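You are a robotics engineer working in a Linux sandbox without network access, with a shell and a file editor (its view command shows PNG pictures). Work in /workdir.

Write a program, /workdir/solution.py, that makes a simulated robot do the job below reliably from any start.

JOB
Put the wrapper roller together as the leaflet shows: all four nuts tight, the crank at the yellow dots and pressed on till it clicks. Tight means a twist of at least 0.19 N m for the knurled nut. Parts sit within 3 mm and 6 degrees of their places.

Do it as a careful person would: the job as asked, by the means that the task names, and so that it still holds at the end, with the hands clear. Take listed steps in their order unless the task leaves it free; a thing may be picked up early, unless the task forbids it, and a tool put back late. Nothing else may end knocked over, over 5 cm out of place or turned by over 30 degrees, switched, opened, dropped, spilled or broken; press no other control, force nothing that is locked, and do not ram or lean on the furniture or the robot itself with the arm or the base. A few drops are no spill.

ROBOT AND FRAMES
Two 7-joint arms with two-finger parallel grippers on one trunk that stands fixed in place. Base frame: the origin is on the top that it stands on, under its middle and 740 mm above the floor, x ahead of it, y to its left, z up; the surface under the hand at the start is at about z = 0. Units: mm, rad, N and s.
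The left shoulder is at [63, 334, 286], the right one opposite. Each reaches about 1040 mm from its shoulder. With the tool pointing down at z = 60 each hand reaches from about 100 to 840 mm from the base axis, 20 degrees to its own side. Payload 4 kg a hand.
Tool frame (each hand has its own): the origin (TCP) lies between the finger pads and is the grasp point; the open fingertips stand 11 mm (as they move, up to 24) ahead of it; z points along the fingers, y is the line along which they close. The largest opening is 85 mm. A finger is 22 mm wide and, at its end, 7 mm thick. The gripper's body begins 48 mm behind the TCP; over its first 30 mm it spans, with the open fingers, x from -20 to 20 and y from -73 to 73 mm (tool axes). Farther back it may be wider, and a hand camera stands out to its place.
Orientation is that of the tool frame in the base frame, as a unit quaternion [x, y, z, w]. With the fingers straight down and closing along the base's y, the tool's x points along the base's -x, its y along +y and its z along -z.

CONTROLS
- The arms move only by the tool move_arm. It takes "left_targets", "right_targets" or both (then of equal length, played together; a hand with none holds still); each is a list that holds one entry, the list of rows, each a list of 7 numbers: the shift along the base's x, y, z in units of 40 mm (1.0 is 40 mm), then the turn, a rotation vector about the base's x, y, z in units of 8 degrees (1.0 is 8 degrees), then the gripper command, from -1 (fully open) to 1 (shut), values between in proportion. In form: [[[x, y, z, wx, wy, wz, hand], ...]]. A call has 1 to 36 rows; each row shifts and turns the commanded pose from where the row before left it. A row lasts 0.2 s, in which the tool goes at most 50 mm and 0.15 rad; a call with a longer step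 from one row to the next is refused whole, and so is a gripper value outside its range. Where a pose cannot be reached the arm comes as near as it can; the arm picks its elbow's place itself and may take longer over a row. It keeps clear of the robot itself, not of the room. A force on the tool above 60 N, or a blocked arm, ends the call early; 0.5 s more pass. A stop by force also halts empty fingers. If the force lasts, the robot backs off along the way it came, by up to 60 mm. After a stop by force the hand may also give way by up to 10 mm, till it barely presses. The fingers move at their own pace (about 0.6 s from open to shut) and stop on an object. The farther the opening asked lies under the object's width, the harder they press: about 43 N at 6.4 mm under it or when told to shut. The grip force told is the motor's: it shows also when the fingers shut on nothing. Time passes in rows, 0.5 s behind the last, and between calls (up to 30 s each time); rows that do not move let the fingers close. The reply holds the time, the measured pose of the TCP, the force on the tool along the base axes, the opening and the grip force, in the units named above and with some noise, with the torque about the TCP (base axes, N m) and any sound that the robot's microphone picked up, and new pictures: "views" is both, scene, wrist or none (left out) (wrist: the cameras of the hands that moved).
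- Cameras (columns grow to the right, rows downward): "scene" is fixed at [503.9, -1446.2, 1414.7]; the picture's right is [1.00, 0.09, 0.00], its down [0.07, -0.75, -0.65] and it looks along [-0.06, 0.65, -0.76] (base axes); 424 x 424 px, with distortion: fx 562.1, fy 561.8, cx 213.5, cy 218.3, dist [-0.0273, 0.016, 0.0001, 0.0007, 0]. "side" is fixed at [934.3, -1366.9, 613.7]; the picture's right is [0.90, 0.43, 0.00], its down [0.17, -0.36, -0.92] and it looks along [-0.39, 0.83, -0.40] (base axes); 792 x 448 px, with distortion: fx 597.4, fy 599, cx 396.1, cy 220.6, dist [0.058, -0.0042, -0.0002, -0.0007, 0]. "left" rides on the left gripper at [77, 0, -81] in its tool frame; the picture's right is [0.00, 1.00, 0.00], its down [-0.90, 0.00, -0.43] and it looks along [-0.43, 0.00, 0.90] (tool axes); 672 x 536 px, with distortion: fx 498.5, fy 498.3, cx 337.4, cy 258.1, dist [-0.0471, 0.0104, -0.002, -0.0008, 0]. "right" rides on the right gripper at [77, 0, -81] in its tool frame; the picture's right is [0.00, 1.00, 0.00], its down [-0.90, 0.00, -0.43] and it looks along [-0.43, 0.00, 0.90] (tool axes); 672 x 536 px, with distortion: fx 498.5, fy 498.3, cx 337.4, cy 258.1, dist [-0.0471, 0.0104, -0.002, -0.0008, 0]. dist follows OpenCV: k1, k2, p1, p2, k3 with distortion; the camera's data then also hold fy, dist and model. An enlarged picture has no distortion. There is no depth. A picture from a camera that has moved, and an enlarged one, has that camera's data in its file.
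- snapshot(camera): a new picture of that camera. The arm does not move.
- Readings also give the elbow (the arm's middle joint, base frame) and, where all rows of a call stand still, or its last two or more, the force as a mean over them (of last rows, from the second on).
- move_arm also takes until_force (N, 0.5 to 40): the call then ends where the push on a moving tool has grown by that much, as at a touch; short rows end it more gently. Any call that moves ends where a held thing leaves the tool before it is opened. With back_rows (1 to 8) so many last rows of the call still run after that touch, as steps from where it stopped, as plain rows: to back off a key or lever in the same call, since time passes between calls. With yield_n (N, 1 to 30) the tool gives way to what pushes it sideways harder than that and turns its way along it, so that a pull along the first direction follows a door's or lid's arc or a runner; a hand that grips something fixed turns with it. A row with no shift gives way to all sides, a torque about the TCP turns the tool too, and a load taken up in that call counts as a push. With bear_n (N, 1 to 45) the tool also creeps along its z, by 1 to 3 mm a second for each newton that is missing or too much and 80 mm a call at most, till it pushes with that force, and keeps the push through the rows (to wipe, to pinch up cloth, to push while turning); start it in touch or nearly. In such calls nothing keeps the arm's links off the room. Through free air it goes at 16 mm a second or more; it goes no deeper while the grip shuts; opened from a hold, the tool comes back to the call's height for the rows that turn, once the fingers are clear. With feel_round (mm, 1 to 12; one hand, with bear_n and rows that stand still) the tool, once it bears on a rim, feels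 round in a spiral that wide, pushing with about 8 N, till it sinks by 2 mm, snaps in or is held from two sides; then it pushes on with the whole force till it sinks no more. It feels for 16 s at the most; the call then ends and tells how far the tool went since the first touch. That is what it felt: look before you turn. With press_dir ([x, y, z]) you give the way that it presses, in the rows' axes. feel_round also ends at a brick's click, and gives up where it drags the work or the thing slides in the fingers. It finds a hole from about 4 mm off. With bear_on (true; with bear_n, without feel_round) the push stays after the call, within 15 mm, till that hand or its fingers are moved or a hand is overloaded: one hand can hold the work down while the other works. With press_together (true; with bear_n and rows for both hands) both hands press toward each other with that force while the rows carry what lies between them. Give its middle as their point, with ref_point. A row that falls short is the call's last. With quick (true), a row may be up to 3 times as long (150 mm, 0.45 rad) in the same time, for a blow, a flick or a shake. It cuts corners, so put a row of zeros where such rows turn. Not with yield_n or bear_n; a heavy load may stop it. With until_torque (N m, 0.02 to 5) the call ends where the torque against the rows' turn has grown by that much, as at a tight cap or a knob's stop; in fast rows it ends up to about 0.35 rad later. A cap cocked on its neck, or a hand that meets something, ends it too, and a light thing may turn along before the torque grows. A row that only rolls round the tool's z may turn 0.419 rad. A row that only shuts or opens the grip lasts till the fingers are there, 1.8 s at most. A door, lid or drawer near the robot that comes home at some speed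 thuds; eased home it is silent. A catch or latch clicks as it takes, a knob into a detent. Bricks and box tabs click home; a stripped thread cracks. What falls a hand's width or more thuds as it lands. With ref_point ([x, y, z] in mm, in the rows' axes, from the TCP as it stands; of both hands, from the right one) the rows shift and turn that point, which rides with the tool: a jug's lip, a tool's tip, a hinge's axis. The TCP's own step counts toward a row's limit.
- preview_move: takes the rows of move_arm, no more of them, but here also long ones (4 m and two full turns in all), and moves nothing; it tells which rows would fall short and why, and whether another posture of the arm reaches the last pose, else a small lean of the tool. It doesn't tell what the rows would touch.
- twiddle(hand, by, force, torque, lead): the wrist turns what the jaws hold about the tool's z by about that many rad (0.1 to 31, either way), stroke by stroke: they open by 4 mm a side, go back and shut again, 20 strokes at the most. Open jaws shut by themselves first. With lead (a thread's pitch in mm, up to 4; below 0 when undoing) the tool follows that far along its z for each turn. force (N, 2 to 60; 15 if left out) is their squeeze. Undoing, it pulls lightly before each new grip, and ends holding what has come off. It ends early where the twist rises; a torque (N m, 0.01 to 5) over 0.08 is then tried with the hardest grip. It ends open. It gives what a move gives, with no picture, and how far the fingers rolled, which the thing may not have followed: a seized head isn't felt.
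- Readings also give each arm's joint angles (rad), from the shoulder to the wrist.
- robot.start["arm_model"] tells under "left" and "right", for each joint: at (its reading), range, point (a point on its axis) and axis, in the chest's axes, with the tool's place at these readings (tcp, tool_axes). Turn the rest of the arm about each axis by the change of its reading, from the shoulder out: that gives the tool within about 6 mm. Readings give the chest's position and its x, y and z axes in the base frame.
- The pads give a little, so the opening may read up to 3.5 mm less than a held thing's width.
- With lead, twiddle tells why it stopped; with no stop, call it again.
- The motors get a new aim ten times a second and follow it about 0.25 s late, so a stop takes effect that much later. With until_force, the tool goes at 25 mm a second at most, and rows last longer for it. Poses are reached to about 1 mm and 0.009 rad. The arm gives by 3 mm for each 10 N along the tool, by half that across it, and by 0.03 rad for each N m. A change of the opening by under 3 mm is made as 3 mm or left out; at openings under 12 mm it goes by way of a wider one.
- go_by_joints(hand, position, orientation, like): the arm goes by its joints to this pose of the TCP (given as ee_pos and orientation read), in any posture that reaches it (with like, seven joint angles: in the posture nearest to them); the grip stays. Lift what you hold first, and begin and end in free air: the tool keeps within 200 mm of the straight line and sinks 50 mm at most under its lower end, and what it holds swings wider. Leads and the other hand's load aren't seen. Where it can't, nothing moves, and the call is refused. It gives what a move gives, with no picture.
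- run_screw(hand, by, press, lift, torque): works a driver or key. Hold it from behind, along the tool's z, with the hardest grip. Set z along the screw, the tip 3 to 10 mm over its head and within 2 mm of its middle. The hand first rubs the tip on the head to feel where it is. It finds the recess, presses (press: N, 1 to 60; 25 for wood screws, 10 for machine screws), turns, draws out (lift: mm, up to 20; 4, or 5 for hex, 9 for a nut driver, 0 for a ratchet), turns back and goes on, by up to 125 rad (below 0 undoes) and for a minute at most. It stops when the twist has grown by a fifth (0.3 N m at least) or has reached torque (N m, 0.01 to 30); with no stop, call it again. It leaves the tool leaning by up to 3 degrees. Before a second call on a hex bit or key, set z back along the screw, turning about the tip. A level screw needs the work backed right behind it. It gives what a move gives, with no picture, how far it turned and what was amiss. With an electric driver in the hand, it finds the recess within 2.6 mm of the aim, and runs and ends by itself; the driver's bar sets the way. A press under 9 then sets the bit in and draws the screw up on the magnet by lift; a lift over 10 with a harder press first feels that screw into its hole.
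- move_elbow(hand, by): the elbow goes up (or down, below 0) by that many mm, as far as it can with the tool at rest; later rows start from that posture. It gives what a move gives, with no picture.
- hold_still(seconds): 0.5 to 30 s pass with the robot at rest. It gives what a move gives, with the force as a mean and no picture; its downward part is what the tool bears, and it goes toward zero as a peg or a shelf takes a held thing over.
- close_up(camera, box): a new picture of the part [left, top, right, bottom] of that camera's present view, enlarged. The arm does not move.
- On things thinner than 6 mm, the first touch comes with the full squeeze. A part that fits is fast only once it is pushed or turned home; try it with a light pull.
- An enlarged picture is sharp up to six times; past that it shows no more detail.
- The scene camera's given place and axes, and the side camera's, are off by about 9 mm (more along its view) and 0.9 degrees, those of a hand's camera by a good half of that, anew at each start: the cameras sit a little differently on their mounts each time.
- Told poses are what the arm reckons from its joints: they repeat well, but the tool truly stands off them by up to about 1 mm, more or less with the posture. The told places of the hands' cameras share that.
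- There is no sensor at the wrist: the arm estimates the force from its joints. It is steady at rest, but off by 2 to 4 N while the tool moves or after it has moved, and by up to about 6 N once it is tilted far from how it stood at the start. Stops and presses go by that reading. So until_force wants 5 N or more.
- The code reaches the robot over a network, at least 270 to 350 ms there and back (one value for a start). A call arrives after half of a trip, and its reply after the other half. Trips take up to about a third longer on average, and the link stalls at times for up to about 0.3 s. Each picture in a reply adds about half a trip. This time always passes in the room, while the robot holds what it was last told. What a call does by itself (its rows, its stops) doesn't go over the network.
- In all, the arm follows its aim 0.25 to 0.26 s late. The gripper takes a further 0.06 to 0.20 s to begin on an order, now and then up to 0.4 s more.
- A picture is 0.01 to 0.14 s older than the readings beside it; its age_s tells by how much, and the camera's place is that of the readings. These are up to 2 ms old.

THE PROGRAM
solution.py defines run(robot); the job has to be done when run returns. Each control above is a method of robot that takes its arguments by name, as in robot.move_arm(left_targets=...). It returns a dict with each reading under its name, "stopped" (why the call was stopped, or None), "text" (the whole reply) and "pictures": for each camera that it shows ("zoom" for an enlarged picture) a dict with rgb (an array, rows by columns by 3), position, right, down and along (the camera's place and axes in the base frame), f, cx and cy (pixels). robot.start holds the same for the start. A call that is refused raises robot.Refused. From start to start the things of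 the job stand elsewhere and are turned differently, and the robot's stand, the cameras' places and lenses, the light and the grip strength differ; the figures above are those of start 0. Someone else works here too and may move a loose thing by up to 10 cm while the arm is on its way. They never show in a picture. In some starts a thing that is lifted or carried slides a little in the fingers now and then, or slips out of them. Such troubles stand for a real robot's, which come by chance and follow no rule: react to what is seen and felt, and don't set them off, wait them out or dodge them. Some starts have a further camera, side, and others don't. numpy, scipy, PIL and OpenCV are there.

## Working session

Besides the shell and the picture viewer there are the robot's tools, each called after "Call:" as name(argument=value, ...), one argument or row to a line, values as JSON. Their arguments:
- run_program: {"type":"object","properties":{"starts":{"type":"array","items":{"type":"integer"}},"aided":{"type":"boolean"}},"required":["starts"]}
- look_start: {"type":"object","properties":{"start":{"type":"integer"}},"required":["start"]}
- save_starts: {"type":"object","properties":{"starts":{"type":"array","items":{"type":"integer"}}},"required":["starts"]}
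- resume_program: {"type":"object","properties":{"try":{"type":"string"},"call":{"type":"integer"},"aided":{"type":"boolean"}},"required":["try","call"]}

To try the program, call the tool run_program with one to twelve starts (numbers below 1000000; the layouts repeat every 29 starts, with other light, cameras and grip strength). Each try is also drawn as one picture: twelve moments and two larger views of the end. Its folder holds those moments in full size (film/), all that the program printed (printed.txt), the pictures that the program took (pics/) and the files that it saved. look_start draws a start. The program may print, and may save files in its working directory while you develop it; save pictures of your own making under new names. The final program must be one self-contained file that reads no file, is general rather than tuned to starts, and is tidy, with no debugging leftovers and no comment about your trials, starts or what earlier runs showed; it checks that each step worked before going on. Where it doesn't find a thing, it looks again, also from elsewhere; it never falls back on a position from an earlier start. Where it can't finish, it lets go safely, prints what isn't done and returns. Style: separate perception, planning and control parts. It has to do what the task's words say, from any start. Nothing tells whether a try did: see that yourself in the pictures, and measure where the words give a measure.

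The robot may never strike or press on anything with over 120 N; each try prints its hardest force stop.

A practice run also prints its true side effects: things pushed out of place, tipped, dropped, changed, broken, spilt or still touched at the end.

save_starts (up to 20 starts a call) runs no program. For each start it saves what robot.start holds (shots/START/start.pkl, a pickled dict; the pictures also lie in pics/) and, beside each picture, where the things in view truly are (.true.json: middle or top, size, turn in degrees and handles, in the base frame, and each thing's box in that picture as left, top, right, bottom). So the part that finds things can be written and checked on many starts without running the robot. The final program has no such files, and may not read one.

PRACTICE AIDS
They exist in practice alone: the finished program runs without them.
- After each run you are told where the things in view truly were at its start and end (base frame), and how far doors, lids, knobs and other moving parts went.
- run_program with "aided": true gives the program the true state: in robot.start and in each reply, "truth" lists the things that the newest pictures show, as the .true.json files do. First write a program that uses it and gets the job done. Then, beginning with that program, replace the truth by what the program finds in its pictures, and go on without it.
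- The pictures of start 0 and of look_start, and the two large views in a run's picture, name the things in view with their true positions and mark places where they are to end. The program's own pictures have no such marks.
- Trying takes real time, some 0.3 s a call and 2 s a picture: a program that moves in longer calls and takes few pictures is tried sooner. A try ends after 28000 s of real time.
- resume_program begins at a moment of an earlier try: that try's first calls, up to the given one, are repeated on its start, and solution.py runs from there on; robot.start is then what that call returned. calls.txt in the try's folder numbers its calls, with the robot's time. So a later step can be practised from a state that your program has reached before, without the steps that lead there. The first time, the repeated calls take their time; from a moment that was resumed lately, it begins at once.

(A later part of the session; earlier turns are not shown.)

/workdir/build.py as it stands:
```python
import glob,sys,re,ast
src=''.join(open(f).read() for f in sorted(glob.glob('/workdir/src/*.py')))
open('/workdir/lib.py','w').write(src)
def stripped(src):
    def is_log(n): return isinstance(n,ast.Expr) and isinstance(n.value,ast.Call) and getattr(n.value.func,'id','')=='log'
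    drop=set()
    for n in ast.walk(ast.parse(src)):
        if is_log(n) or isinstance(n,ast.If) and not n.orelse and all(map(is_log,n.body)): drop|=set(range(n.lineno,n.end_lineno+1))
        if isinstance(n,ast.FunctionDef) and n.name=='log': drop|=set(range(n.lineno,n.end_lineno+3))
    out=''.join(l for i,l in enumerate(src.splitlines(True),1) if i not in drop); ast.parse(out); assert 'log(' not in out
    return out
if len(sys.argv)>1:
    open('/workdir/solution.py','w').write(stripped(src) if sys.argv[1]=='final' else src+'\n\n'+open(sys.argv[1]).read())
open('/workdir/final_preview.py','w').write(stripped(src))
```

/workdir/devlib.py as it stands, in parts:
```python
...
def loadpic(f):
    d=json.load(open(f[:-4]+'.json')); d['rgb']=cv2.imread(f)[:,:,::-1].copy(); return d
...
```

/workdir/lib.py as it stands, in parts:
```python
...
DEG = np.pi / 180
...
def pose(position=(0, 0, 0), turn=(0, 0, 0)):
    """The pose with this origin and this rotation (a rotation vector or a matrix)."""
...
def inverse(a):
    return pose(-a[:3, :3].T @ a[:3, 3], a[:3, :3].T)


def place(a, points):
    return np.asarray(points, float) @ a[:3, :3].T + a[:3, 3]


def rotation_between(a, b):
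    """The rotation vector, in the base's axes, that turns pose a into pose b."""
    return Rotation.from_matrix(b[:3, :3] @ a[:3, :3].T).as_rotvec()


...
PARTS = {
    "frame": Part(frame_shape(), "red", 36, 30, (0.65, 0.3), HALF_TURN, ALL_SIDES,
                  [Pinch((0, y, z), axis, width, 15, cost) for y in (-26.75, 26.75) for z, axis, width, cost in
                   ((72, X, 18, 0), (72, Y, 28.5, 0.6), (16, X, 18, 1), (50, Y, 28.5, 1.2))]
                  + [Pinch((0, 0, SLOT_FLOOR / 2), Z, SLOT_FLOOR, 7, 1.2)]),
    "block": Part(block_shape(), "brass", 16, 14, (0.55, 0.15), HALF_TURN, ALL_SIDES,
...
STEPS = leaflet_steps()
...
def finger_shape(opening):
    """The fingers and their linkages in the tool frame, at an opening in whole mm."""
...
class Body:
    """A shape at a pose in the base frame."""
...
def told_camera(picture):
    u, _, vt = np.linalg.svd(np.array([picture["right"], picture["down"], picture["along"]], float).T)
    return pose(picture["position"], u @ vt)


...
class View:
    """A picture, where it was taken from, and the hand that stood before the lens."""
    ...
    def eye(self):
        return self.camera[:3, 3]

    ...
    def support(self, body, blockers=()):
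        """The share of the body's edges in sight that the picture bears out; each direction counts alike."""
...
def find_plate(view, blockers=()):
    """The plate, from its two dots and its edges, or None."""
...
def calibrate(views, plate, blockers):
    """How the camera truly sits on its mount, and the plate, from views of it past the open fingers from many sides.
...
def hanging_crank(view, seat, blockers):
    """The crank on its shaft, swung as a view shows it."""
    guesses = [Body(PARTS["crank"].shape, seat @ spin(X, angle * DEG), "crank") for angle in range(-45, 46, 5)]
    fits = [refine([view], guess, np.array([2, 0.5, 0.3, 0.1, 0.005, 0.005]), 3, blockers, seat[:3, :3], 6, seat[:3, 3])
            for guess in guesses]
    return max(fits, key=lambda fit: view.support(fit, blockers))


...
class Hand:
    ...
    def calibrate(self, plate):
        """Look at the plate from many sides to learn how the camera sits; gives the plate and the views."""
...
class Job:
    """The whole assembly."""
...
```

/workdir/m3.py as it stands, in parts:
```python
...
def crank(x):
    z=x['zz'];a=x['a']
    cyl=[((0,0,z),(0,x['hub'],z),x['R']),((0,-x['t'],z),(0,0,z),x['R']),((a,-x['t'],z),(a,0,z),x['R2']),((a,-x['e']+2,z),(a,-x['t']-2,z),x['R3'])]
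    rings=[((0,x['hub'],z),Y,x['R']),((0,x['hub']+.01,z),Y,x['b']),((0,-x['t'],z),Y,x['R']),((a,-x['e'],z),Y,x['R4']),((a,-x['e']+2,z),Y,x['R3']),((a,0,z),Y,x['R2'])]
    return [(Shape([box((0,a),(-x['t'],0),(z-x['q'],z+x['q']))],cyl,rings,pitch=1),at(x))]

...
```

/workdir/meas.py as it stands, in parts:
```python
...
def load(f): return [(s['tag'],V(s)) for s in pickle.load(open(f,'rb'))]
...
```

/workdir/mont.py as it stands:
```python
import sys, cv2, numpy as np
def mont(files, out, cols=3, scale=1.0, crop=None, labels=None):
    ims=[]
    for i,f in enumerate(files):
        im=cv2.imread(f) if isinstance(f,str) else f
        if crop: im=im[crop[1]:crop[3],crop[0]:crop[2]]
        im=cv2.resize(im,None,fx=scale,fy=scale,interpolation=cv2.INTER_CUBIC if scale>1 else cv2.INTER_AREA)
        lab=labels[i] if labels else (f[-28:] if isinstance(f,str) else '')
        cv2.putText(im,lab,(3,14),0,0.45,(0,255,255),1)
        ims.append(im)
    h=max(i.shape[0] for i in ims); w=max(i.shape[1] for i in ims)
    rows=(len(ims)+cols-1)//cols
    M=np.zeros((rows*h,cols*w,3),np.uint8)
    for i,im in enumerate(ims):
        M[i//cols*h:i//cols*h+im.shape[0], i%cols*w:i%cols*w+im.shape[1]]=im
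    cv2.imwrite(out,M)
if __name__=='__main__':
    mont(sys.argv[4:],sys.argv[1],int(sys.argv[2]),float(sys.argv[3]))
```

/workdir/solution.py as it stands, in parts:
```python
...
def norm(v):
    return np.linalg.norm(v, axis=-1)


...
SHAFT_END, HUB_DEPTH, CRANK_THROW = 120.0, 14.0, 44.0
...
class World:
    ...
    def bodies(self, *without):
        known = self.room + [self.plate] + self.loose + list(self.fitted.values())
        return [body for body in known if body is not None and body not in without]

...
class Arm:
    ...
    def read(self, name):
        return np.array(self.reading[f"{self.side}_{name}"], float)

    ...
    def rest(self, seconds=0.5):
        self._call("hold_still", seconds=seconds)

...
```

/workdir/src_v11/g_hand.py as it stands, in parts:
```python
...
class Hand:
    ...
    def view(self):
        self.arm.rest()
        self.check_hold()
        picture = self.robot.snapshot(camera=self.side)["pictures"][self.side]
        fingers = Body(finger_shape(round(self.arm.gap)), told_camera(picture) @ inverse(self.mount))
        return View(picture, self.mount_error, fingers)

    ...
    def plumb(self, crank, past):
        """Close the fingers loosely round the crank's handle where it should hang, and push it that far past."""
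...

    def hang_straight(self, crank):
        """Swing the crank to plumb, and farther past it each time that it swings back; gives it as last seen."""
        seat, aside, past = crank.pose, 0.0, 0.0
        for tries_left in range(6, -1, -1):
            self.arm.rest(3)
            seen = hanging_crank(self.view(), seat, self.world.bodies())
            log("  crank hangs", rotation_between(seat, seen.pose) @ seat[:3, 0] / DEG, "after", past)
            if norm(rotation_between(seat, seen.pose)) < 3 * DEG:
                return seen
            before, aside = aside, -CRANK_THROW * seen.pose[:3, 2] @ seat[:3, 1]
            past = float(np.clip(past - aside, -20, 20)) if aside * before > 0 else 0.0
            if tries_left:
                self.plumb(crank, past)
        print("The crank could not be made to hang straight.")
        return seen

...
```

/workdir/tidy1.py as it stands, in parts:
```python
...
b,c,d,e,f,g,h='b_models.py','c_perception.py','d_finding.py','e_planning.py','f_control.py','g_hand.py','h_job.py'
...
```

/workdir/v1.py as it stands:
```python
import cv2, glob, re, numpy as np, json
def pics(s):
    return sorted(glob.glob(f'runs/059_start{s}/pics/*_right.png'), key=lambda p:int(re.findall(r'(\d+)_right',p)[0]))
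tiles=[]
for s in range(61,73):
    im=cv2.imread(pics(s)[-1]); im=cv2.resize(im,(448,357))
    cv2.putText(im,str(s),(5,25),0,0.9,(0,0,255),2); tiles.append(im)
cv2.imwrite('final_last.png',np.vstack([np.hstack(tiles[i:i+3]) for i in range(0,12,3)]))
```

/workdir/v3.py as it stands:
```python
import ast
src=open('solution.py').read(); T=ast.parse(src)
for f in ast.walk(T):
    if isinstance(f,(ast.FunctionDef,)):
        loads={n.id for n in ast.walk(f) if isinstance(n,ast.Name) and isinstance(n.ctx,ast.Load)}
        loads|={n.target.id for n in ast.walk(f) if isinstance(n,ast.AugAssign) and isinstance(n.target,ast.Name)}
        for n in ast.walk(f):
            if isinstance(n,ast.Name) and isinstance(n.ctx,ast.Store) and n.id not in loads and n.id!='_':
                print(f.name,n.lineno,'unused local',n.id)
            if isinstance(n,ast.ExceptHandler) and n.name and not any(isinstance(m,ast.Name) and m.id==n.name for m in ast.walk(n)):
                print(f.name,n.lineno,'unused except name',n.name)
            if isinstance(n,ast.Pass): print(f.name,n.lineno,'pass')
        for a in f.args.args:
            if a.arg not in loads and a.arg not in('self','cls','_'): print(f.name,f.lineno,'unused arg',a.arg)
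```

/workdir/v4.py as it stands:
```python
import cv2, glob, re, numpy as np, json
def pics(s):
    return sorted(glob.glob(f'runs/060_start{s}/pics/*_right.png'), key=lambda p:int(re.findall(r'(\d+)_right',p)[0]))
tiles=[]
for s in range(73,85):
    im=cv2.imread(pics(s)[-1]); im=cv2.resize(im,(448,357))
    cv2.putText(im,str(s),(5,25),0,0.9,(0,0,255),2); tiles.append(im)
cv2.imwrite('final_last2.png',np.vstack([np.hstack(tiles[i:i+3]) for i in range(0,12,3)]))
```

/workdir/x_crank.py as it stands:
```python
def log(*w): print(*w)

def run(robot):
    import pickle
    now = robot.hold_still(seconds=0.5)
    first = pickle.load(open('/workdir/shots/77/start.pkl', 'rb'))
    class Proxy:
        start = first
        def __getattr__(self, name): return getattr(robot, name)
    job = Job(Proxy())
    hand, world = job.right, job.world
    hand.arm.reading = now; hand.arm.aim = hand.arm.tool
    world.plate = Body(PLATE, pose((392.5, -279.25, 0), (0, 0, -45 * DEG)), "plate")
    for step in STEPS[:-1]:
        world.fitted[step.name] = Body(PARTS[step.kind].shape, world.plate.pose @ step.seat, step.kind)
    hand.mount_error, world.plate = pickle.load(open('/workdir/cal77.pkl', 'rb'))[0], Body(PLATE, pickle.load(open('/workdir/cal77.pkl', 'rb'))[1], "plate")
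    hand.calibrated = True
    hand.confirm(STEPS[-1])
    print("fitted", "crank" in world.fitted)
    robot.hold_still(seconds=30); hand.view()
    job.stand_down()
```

```bash
cd /workdir; sed -e 's/059_/064_/; s/range(61,73)/range(85,97)/; s/final_last/final_last3/' v1.py > v4.py && python3 v4.py; cat > v5.py <<'E'
import cv2, numpy as np, glob, re, json
P=sorted(glob.glob('runs/064_start92/pics/*_right.png'))[-9:]
t=[]
for p in P:
    im=cv2.imread(p); im=cv2.resize(im,(448,357)); im=(255*(im/255.)**0.8).astype(np.uint8)
    cv2.putText(im,p.split('/')[-1][:3],(5,25),0,0.8,(0,0,255),2); t.append(im); print(p, json.load(open(p[:-4]+'.json'))['position'])
cv2.imwrite('final_92.png',np.vstack([np.hstack(t[i:i+3]) for i in (0,3,6)]))
E
python3 v5.py; tail -110 runs/064_start92/calls.txt | awk '{printf "%s:%s ",$1,substr($4,1,4)}'
```

```text
runs/064_start92/pics/782_right.png [555.8, -382.1, 159.3]
runs/064_start92/pics/810_right.png [541.2, -369.2, 199.6]
runs/064_start92/pics/823_right.png [536.1, -424.5, 141.7]
runs/064_start92/pics/838_right.png [536.1, -425.5, 142.0]
runs/064_start92/pics/853_right.png [537.5, -422.9, 141.3]
runs/064_start92/pics/867_right.png [539.4, -421.7, 141.7]
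runs/064_start92/pics/882_right.png [542.0, -418.7, 142.1]
runs/064_start92/pics/895_right.png [535.4, -425.7, 142.4]
runs/064_start92/pics/897_right.png [535.4, -425.7, 142.4]
727:hold 728:move 729:hold 730:move 731:hold 732:move 733:move 734:move 735:move 736:hold 737:move 738:move 739:move 740:move 741:move 742:move 743:move 744:move 745:hold 746:hold 747:snap 748:move 749:prev 750:move 751:move 752:move 753:move 754:move 755:move 756:move 757:hold 758:hold 759:snap 760:move 761:prev 762:move 763:move 764:move 765:move 766:move 767:move 768:move 769:move 770:move 771:move 772:hold 773:hold 774:snap 775:move 776:prev 777:move 778:move 779:move 780:move 781:move 782:move 783:move 784:move 785:move 786:move 787:hold 788:hold 789:snap 790:move 791:prev 792:move 793:move 794:move 795:move 796:move 797:move 798:move 799:move 800:move 801:hold 802:hold 803:snap 804:move 805:prev 806:move 807:move 808:move 809:move 810:move 811:move 812:move 813:move 814:move 815:hold 816:hold 817:snap 818:move 819:prev 820:move 821:move 822:move 823:move 824:move 825:move 826:move 827:move 828:hold 829:hold 830:snap 831:hold 832:snap 833:move 834:move 835:move 836:go_b 
```

View /workdir/final_last3.png

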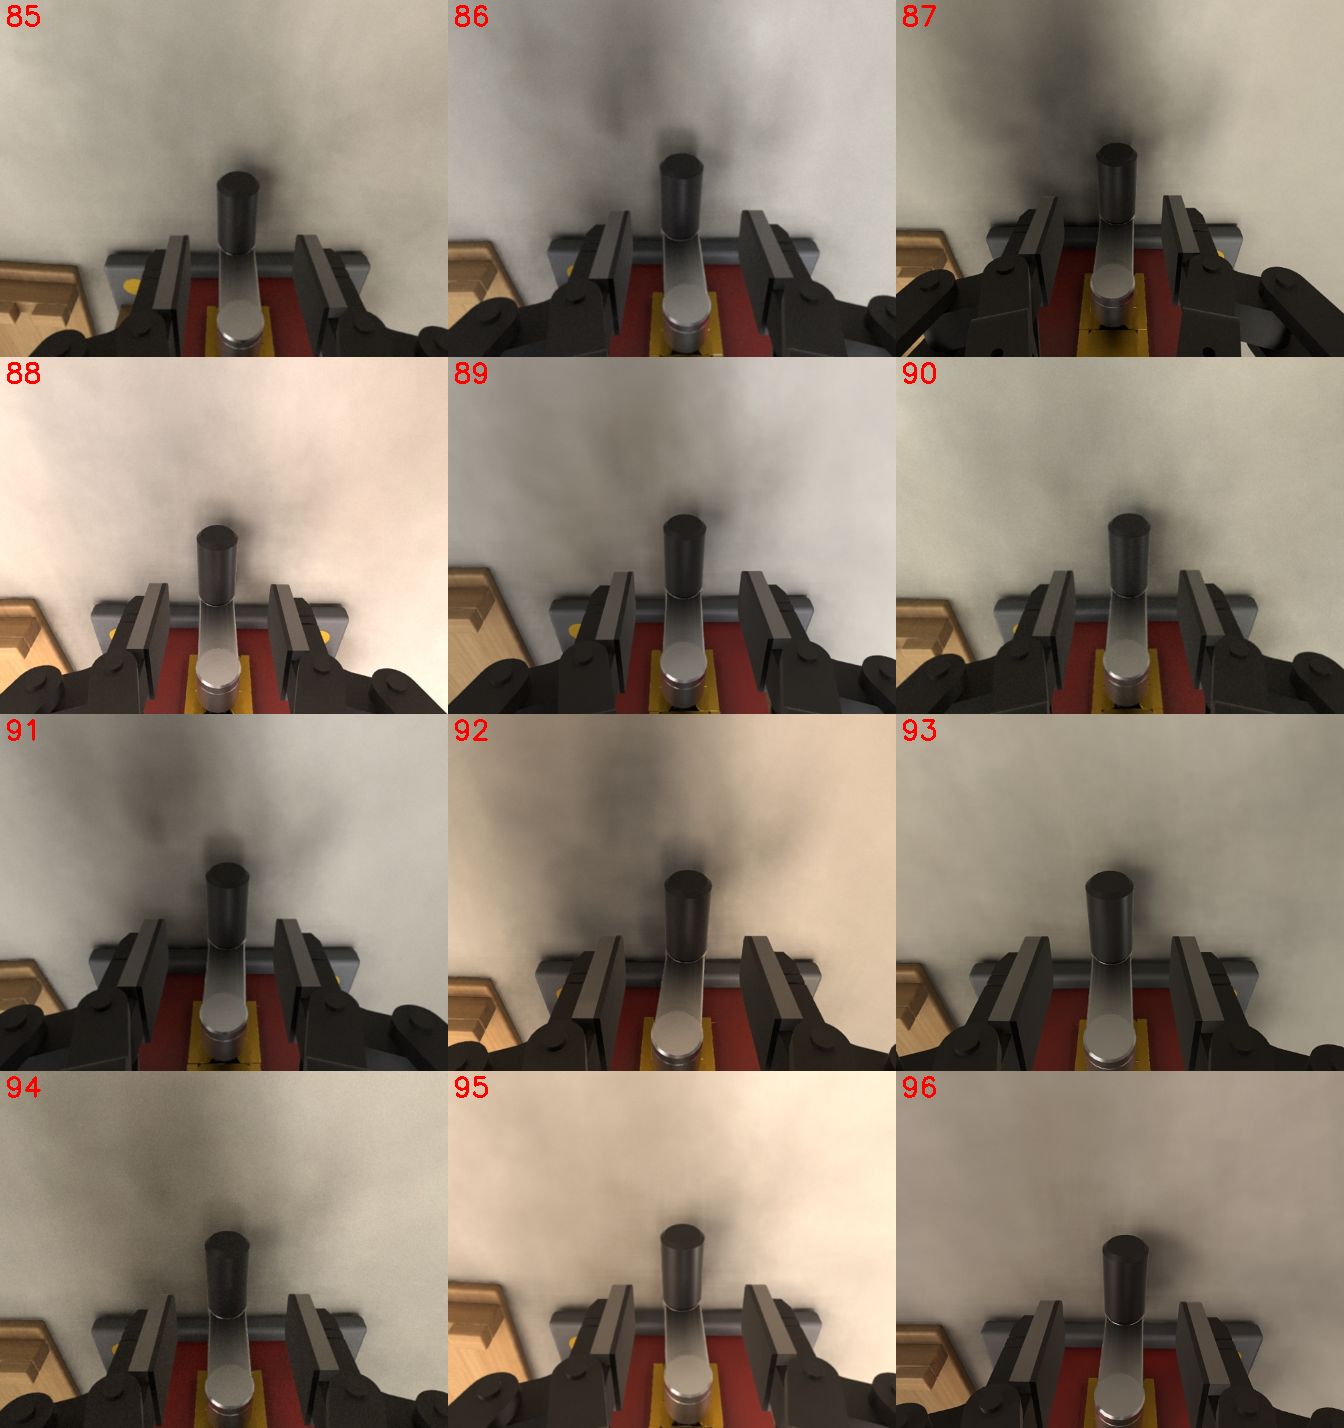

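View /workdir/final_92.png

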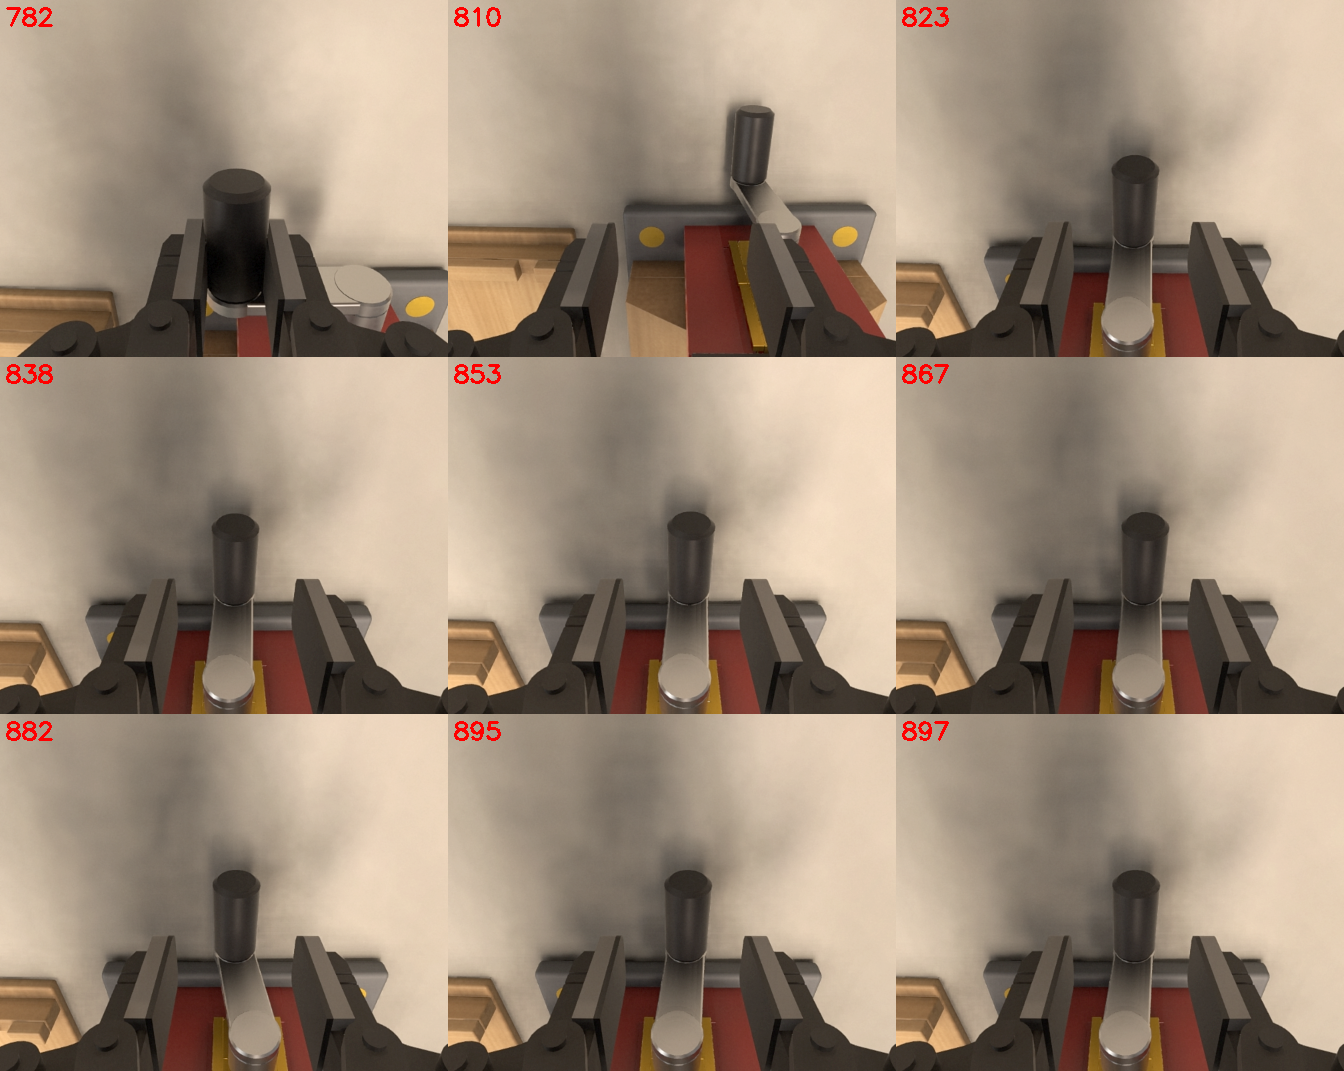

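```bash
cd /workdir && cat > v7.py <<'E'
import sys
from devlib import *
run=sys.argv[1]
first=pickle.load(open('shots/77/start.pkl','rb'))
class R: start=first
job=Job(R()); h=job.right
for s in sys.argv[2:]:
    P=sorted(glob.glob(f'runs/{run}_start{s}/pics/*_right.png'),key=lambda p:int(p.split('/')[-1].split('_')[0]))
    def V(f,err=np.eye(4),gap=85):
        p=loadpic(f); return View(p,err,Body(finger_shape(gap),told_camera(p)@inverse(h.mount)))
    vs=[V(f) for f in P[1:8]]
    pl=find_plate(vs[0],job.world.room); err,pl=calibrate(vs[1:],pl,[])
    known=[pl]+[Body(PARTS[t.kind].shape,pl.pose@t.seat,t.kind) for t in STEPS[:-1]]
    seat=pl.pose@STEPS[-1].seat; out=[]
    for f in P[-7 if (run,s)==('064','92') else -1:]:
        v=V(f,err,40); seen=hanging_crank(v,seat,known)
        out.append((round(float(rotation_between(seat,seen.pose)@seat[:3,0]/DEG),1),round(float(v.support(seen,known)),2)))
    print(s,out,place(inverse(seat),seen.pose[:3,3]),flush=True)
E
export OMP_NUM_THREADS=1 OPENBLAS_NUM_THREADS=1; (python3 v7.py 064 85 86 87 88 89 90 91 > a.txt &  python3 v7.py 064 92 93 94 95 96 > b.txt; wait); cat a.txt b.txt
```

```text
Traceback (most recent call last):
  File "/workdir/v7.py", line 12, in <module>
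    pl=find_plate(vs[0],job.world.room); err,pl=calibrate(vs[1:],pl,[])
                                                ~~~~~~~~~^^^^^^^^^^^^^^
  File "/workdir/lib.py", line 784, in calibrate
    values = solve(np.zeros(len(leeway)), dot_errors, None)
  File "/workdir/lib.py", line 769, in solve
    return least_squares(errors, values, x_scale=leeway, loss="soft_l1", f_scale=2, max_nfev=12).x
           ~~~~~~~~~~~~~^^^^^^^^^^^^^^^^^^^^^^^^^^^^^^^^^^^^^^^^^^^^^^^^^^^^^^^^^^^^^^^^^^^^^^^^
    return func(*args, **kwargs)
    vector_fun = VectorFunction(
        fun_wrapped,
    ...<6 lines>...
        workers=workers
    )
    self._update_fun()
    ~~~~~~~~~~~~~~~~^^
    self.f = self.fun_wrapped(xp_copy(self.x))
             ~~~~~~~~~~~~~~~~^^^^^^^^^^^^^^^^^
    return np.atleast_1d(self.fun(x))
                         ~~~~~~~~^^^
    return self.f(x, *self.args, **self.kwargs)
           ~~~~~~^^^^^^^^^^^^^^^^^^^^^^^^^^^^^^
  File "/workdir/lib.py", line 767, in errors
    return np.r_[trial / leeway, off / (0.4, 0.25, 0.4, 0.01, 0.01, 0.003), plate_errors(apply(trial).pose)]
                                                                                         ~~~~~^^^^^^^
  File "/workdir/lib.py", line 762, in apply
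    return plate.at(pose(values[6:9]) @ plate.pose @ spin(Z, values[9]))
           ^^^^^^^^
AttributeError: 'NoneType' object has no attribute 'at'
Traceback (most recent call last):
  File "/workdir/v7.py", line 12, in <module>
    pl=find_plate(vs[0],job.world.room); err,pl=calibrate(vs[1:],pl,[])
                                                ~~~~~~~~~^^^^^^^^^^^^^^
  File "/workdir/lib.py", line 784, in calibrate
    values = solve(np.zeros(len(leeway)), dot_errors, None)
  File "/workdir/lib.py", line 769, in solve
    return least_squares(errors, values, x_scale=leeway, loss="soft_l1", f_scale=2, max_nfev=12).x
           ~~~~~~~~~~~~~^^^^^^^^^^^^^^^^^^^^^^^^^^^^^^^^^^^^^^^^^^^^^^^^^^^^^^^^^^^^^^^^^^^^^^^^
  File "/workdir/lib.py", line 767, in errors
    return np.r_[trial / leeway, off / (0.4, 0.25, 0.4, 0.01, 0.01, 0.003), plate_errors(apply(trial).pose)]
                                                                                         ~~~~~^^^^^^^
  File "/workdir/lib.py", line 762, in apply
    return plate.at(pose(values[6:9]) @ plate.pose @ spin(Z, values[9]))
           ^^^^^^^^
AttributeError: 'NoneType' object has no attribute 'at'
```

Call:
save_starts(
  starts=[85,86,87,88,89,90,91,92,93,94,95,96],
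)

```text
shots/85: start.pkl, pics/000_scene.true.json, pics/000_right.true.json, pics/000_left.true.json, pics/000_side.true.json
shots/86: start.pkl, pics/000_scene.true.json, pics/000_right.true.json, pics/000_left.true.json, pics/000_side.true.json
shots/87: start.pkl, pics/000_scene.true.json, pics/000_right.true.json, pics/000_left.true.json, pics/000_side.true.json
shots/88: start.pkl, pics/000_scene.true.json, pics/000_right.true.json, pics/000_left.true.json, pics/000_side.true.json
shots/89: start.pkl, pics/000_scene.true.json, pics/000_right.true.json, pics/000_left.true.json, pics/000_side.true.json
shots/90: start.pkl, pics/000_scene.true.json, pics/000_right.true.json, pics/000_left.true.json, pics/000_side.true.json
shots/91: start.pkl, pics/000_scene.true.json, pics/000_right.true.json, pics/000_left.true.json, pics/000_side.true.json
shots/92: start.pkl, pics/000_scene.true.json, pics/000_right.true.json, pics/000_left.true.json, pics/000_side.true.json
shots/93: start.pkl, pics/000_scene.true.json, pics/000_right.true.json, pics/000_left.true.json, pics/000_side.true.json
shots/94: start.pkl, pics/000_scene.true.json, pics/000_right.true.json, pics/000_left.true.json, pics/000_side.true.json
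shots/95: start.pkl, pics/000_scene.true.json, pics/000_right.true.json, pics/000_left.true.json, pics/000_side.true.json
shots/96: start.pkl, pics/000_scene.true.json, pics/000_right.true.json, pics/000_left.true.json, pics/000_side.true.json
```

```bash
cd /workdir && for s in 85 92; do ls runs/064_start$s/pics/*_right.png | head -12 | xargs -n1 basename | tr '\n' ' '; echo; done
cat > v7.py <<'E'
import sys
from devlib import *
run=sys.argv[1]
for s in sys.argv[2:]:
    class R: start=pickle.load(open(f'shots/{s}/start.pkl','rb'))
    job=Job(R()); h=job.right
    P=sorted(glob.glob(f'runs/{run}_start{s}/pics/*_right.png'),key=lambda p:int(p.split('/')[-1].split('_')[0]))
    def V(f,err=np.eye(4),gap=85):
        p=loadpic(f); return View(p,err,Body(finger_shape(gap),told_camera(p)@inverse(h.mount)))
    vs=[V(f) for f in P[1:11]]
    for i,v in enumerate(vs):
        pl=find_plate(v,job.world.room)
        if pl: break
    err,pl=calibrate(vs[i+1:i+7],pl,[])
    known=[pl]+[Body(PARTS[t.kind].shape,pl.pose@t.seat,t.kind) for t in STEPS[:-1]]
    seat=pl.pose@STEPS[-1].seat; out=[]
    for f in P[-7 if (run,s)==('064','92') else -1:]:
        v=V(f,err,40); seen=hanging_crank(v,seat,known)
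        out.append((round(float(rotation_between(seat,seen.pose)@seat[:3,0]/DEG),1),round(float(v.support(seen,known)),2)))
    print(s,i,pl.pose[:2,3],out,place(inverse(seat),seen.pose[:3,3]),flush=True)
E
export OMP_NUM_THREADS=1 OPENBLAS_NUM_THREADS=1; (python3 v7.py 064 85 86 87 88 89 90 91 > a.txt 2>&1 &  python3 v7.py 064 92 93 94 95 96 > b.txt 2>&1; wait); tail -n 8 a.txt b.txt
```

```text
000_right.png 009_right.png 013_right.png 018_right.png 023_right.png 027_right.png 032_right.png 037_right.png 042_right.png 048_right.png 054_right.png 059_right.png 
000_right.png 009_right.png 013_right.png 018_right.png 023_right.png 028_right.png 033_right.png 038_right.png 043_right.png 049_right.png 055_right.png 060_right.png 
==> a.txt <==
85 1 [ 357.76 -243.01] [(0.8, 0.67)] [0.85 1.19 0.13]
86 0 [ 287.17 -243.24] [(2.9, 0.67)] [ 0.   -0.08  0.26]
87 0 [ 393.07 -279.01] [(-2.3, 0.68)] [-0.07 -0.5   0.14]
88 1 [ 357.51 -243.56] [(1.8, 0.77)] [0.78 0.63 0.22]
89 0 [ 357.18 -385.83] [(-1.6, 0.78)] [0.53 0.32 0.28]
90 0 [ 356.66 -244.  ] [(-2.6, 0.72)] [-0.33  0.27  0.14]
91 0 [ 357.24 -243.62] [(-2.0, 0.7)] [-0.23 -0.21  0.25]

==> b.txt <==
92 1 [ 356.55 -244.77] [(-3.9, 0.7), (-3.9, 0.71), (-3.7, 0.71), (-4.0, 0.72), (8.6, 0.75), (-5.7, 0.76), (-5.6, 0.75)] [0.28 0.27 0.31]
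93 1 [ 357.44 -243.98] [(-0.1, 0.76)] [0.52 0.87 0.33]
94 1 [ 357.29 -243.49] [(0.7, 0.66)] [0.03 0.44 0.17]
95 0 [ 356.53 -242.93] [(2.9, 0.77)] [ 0.22 -0.1   0.22]
96 0 [ 320.23 -278.82] [(-2.3, 0.69)] [-0.71  0.38  0.25]
```

```bash
cd /workdir && python3 - <<'E'
p='src/g_hand.py'; s=open(p).read()
a=s.index('    def hang_straight(self, crank):'); b=s.index('        print("The crank could not be made to hang straight.")')
s=s[:a]+'''    def hang_straight(self, crank):
        """Swing the crank to plumb, and past it by as much as it swings back; gives it as last seen."""
        seat, past, most_swings = crank.pose, 0.0, 8
        for swings in range(most_swings + 1):
            self.arm.rest(3)
            seen = hanging_crank(self.view(), seat, self.world.bodies())
            log("  crank hangs", rotation_between(seat, seen.pose) @ seat[:3, 0] / DEG, "after", past)
            if norm(rotation_between(seat, seen.pose)) < (3 if swings < 2 else 4.5) * DEG:
                return seen
            if swings:
                past = float(np.clip(past + CRANK_THROW * seen.pose[:3, 2] @ seat[:3, 1], -20, 20))
            if swings < most_swings:
                self.plumb(crank, past)
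'''+s[b:]
open(p,'w').write(s)
E
python3 build.py x_crank.py
```

```text
(no output)
```

Call:
resume_program(
  try="060_start77",
  call=870,
)

```text
start 77: the program ran to its end; ended at 2333 s after 42 calls; force stops 0; side effects: none; picture: runs/066_start77/film.png
truly, at the start (base frame, mm): side frame middle [230.0, -209.0, 44.0], turned -42.0 degrees; bridge bar middle [102.0, -61.0, 6.0], turned 102.0 degrees; bearing block middle [228.0, -87.0, 17.0], turned 84.0 degrees; bearing block middle [305.0, -152.0, 17.0], turned -165.0 degrees; dough ramp middle [346.0, -18.0, 29.0], turned 150.0 degrees; side frame middle [330.0, -414.0, 44.0], turned -40.0 degrees; bridge bar middle [388.0, -513.0, 6.0], turned 110.0 degrees; bearing block middle [562.0, -427.0, 17.0], turned 78.0 degrees; bearing block middle [804.0, -294.0, 17.0], turned 64.0 degrees; dough ramp middle [501.0, -564.0, 29.0], turned -115.0 degrees; drive roller middle [526.0, -218.0, 29.0], turned 46.0 degrees; pressure roller middle [567.0, -161.0, 29.0], turned 46.0 degrees; knurled nut middle [135.0, -218.0, 7.0], turned 146.0 degrees; knurled nut middle [128.0, -154.0, 7.0], turned -91.0 degrees; knurled nut middle [653.0, -440.0, 7.0], turned 110.0 degrees; knurled nut middle [573.0, -488.0, 7.0], turned 51.0 degrees
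truly, at the end (base frame, mm): side frame middle [333.0, -219.0, 58.0], turned -45.0 degrees; bridge bar middle [332.0, -219.0, 108.0], turned 135.0 degrees; bearing block middle [332.0, -219.0, 85.0], turned -45.0 degrees; dough ramp middle [432.0, -240.0, 43.0], turned 135.0 degrees; side frame middle [453.0, -340.0, 58.0], turned -45.0 degrees; bridge bar middle [453.0, -340.0, 108.0], turned 135.0 degrees; bearing block middle [453.0, -340.0, 52.0], turned 135.0 degrees; bearing block middle [453.0, -340.0, 85.0], turned -45.0 degrees; dough ramp middle [353.0, -318.0, 43.0], turned -45.0 degrees; drive roller middle [397.0, -285.0, 62.0], turned -135.0 degrees; pressure roller middle [389.0, -276.0, 95.0], turned 45.0 degrees; knurled nut middle [354.0, -198.0, 121.0], turned 50.0 degrees; knurled nut middle [311.0, -240.0, 121.0], turned -167.0 degrees; knurled nut middle [431.0, -361.0, 121.0], turned 29.0 degrees; knurled nut middle [474.0, -318.0, 121.0], turned 33.0 degrees; crank middle [491.0, -377.0, 40.0], turned 45.0 degrees
  crank hangs 9.167289851119797 after 0.0
  crank hangs 8.811644430209316 after 0.0
  crank hangs 3.0970672310008265 after -6.740145548286333
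  confirm 0.72 [ 0.80912502 -0.5149188   0.52567807] 0.6197785065889394
fitted True
```

```bash
cd /workdir && python3 build.py final && diff final_v11.py solution.py; python3 v3.py; python3 unused.py; awk 'length>120' solution.py | wc -l; grep -c "pickle\|open(\|log(" solution.py; python3 -c "import solution"; cp -r src src_v12; cp solution.py final_v12.py
```

```text
2259,2261c2259,2261
<         """Swing the crank to plumb, and farther past it each time that it swings back; gives it as last seen."""
<         seat, aside, past = crank.pose, 0.0, 0.0
<         for tries_left in range(6, -1, -1):
---
>         """Swing the crank to plumb, and past it by as much as it swings back; gives it as last seen."""
>         seat, past, most_swings = crank.pose, 0.0, 8
>         for swings in range(most_swings + 1):
2264c2264
<             if norm(rotation_between(seat, seen.pose)) < 3 * DEG:
---
>             if norm(rotation_between(seat, seen.pose)) < (3 if swings < 2 else 4.5) * DEG:
2266,2268c2266,2268
<             before, aside = aside, -CRANK_THROW * seen.pose[:3, 2] @ seat[:3, 1]
<             past = float(np.clip(past - aside, -20, 20)) if aside * before > 0 else 0.0
<             if tries_left:
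---
>             if swings:
>                 past = float(np.clip(past + CRANK_THROW * seen.pose[:3, 2] @ seat[:3, 1], -20, 20))
>             if swings < most_swings:
unused def run
0
0
```

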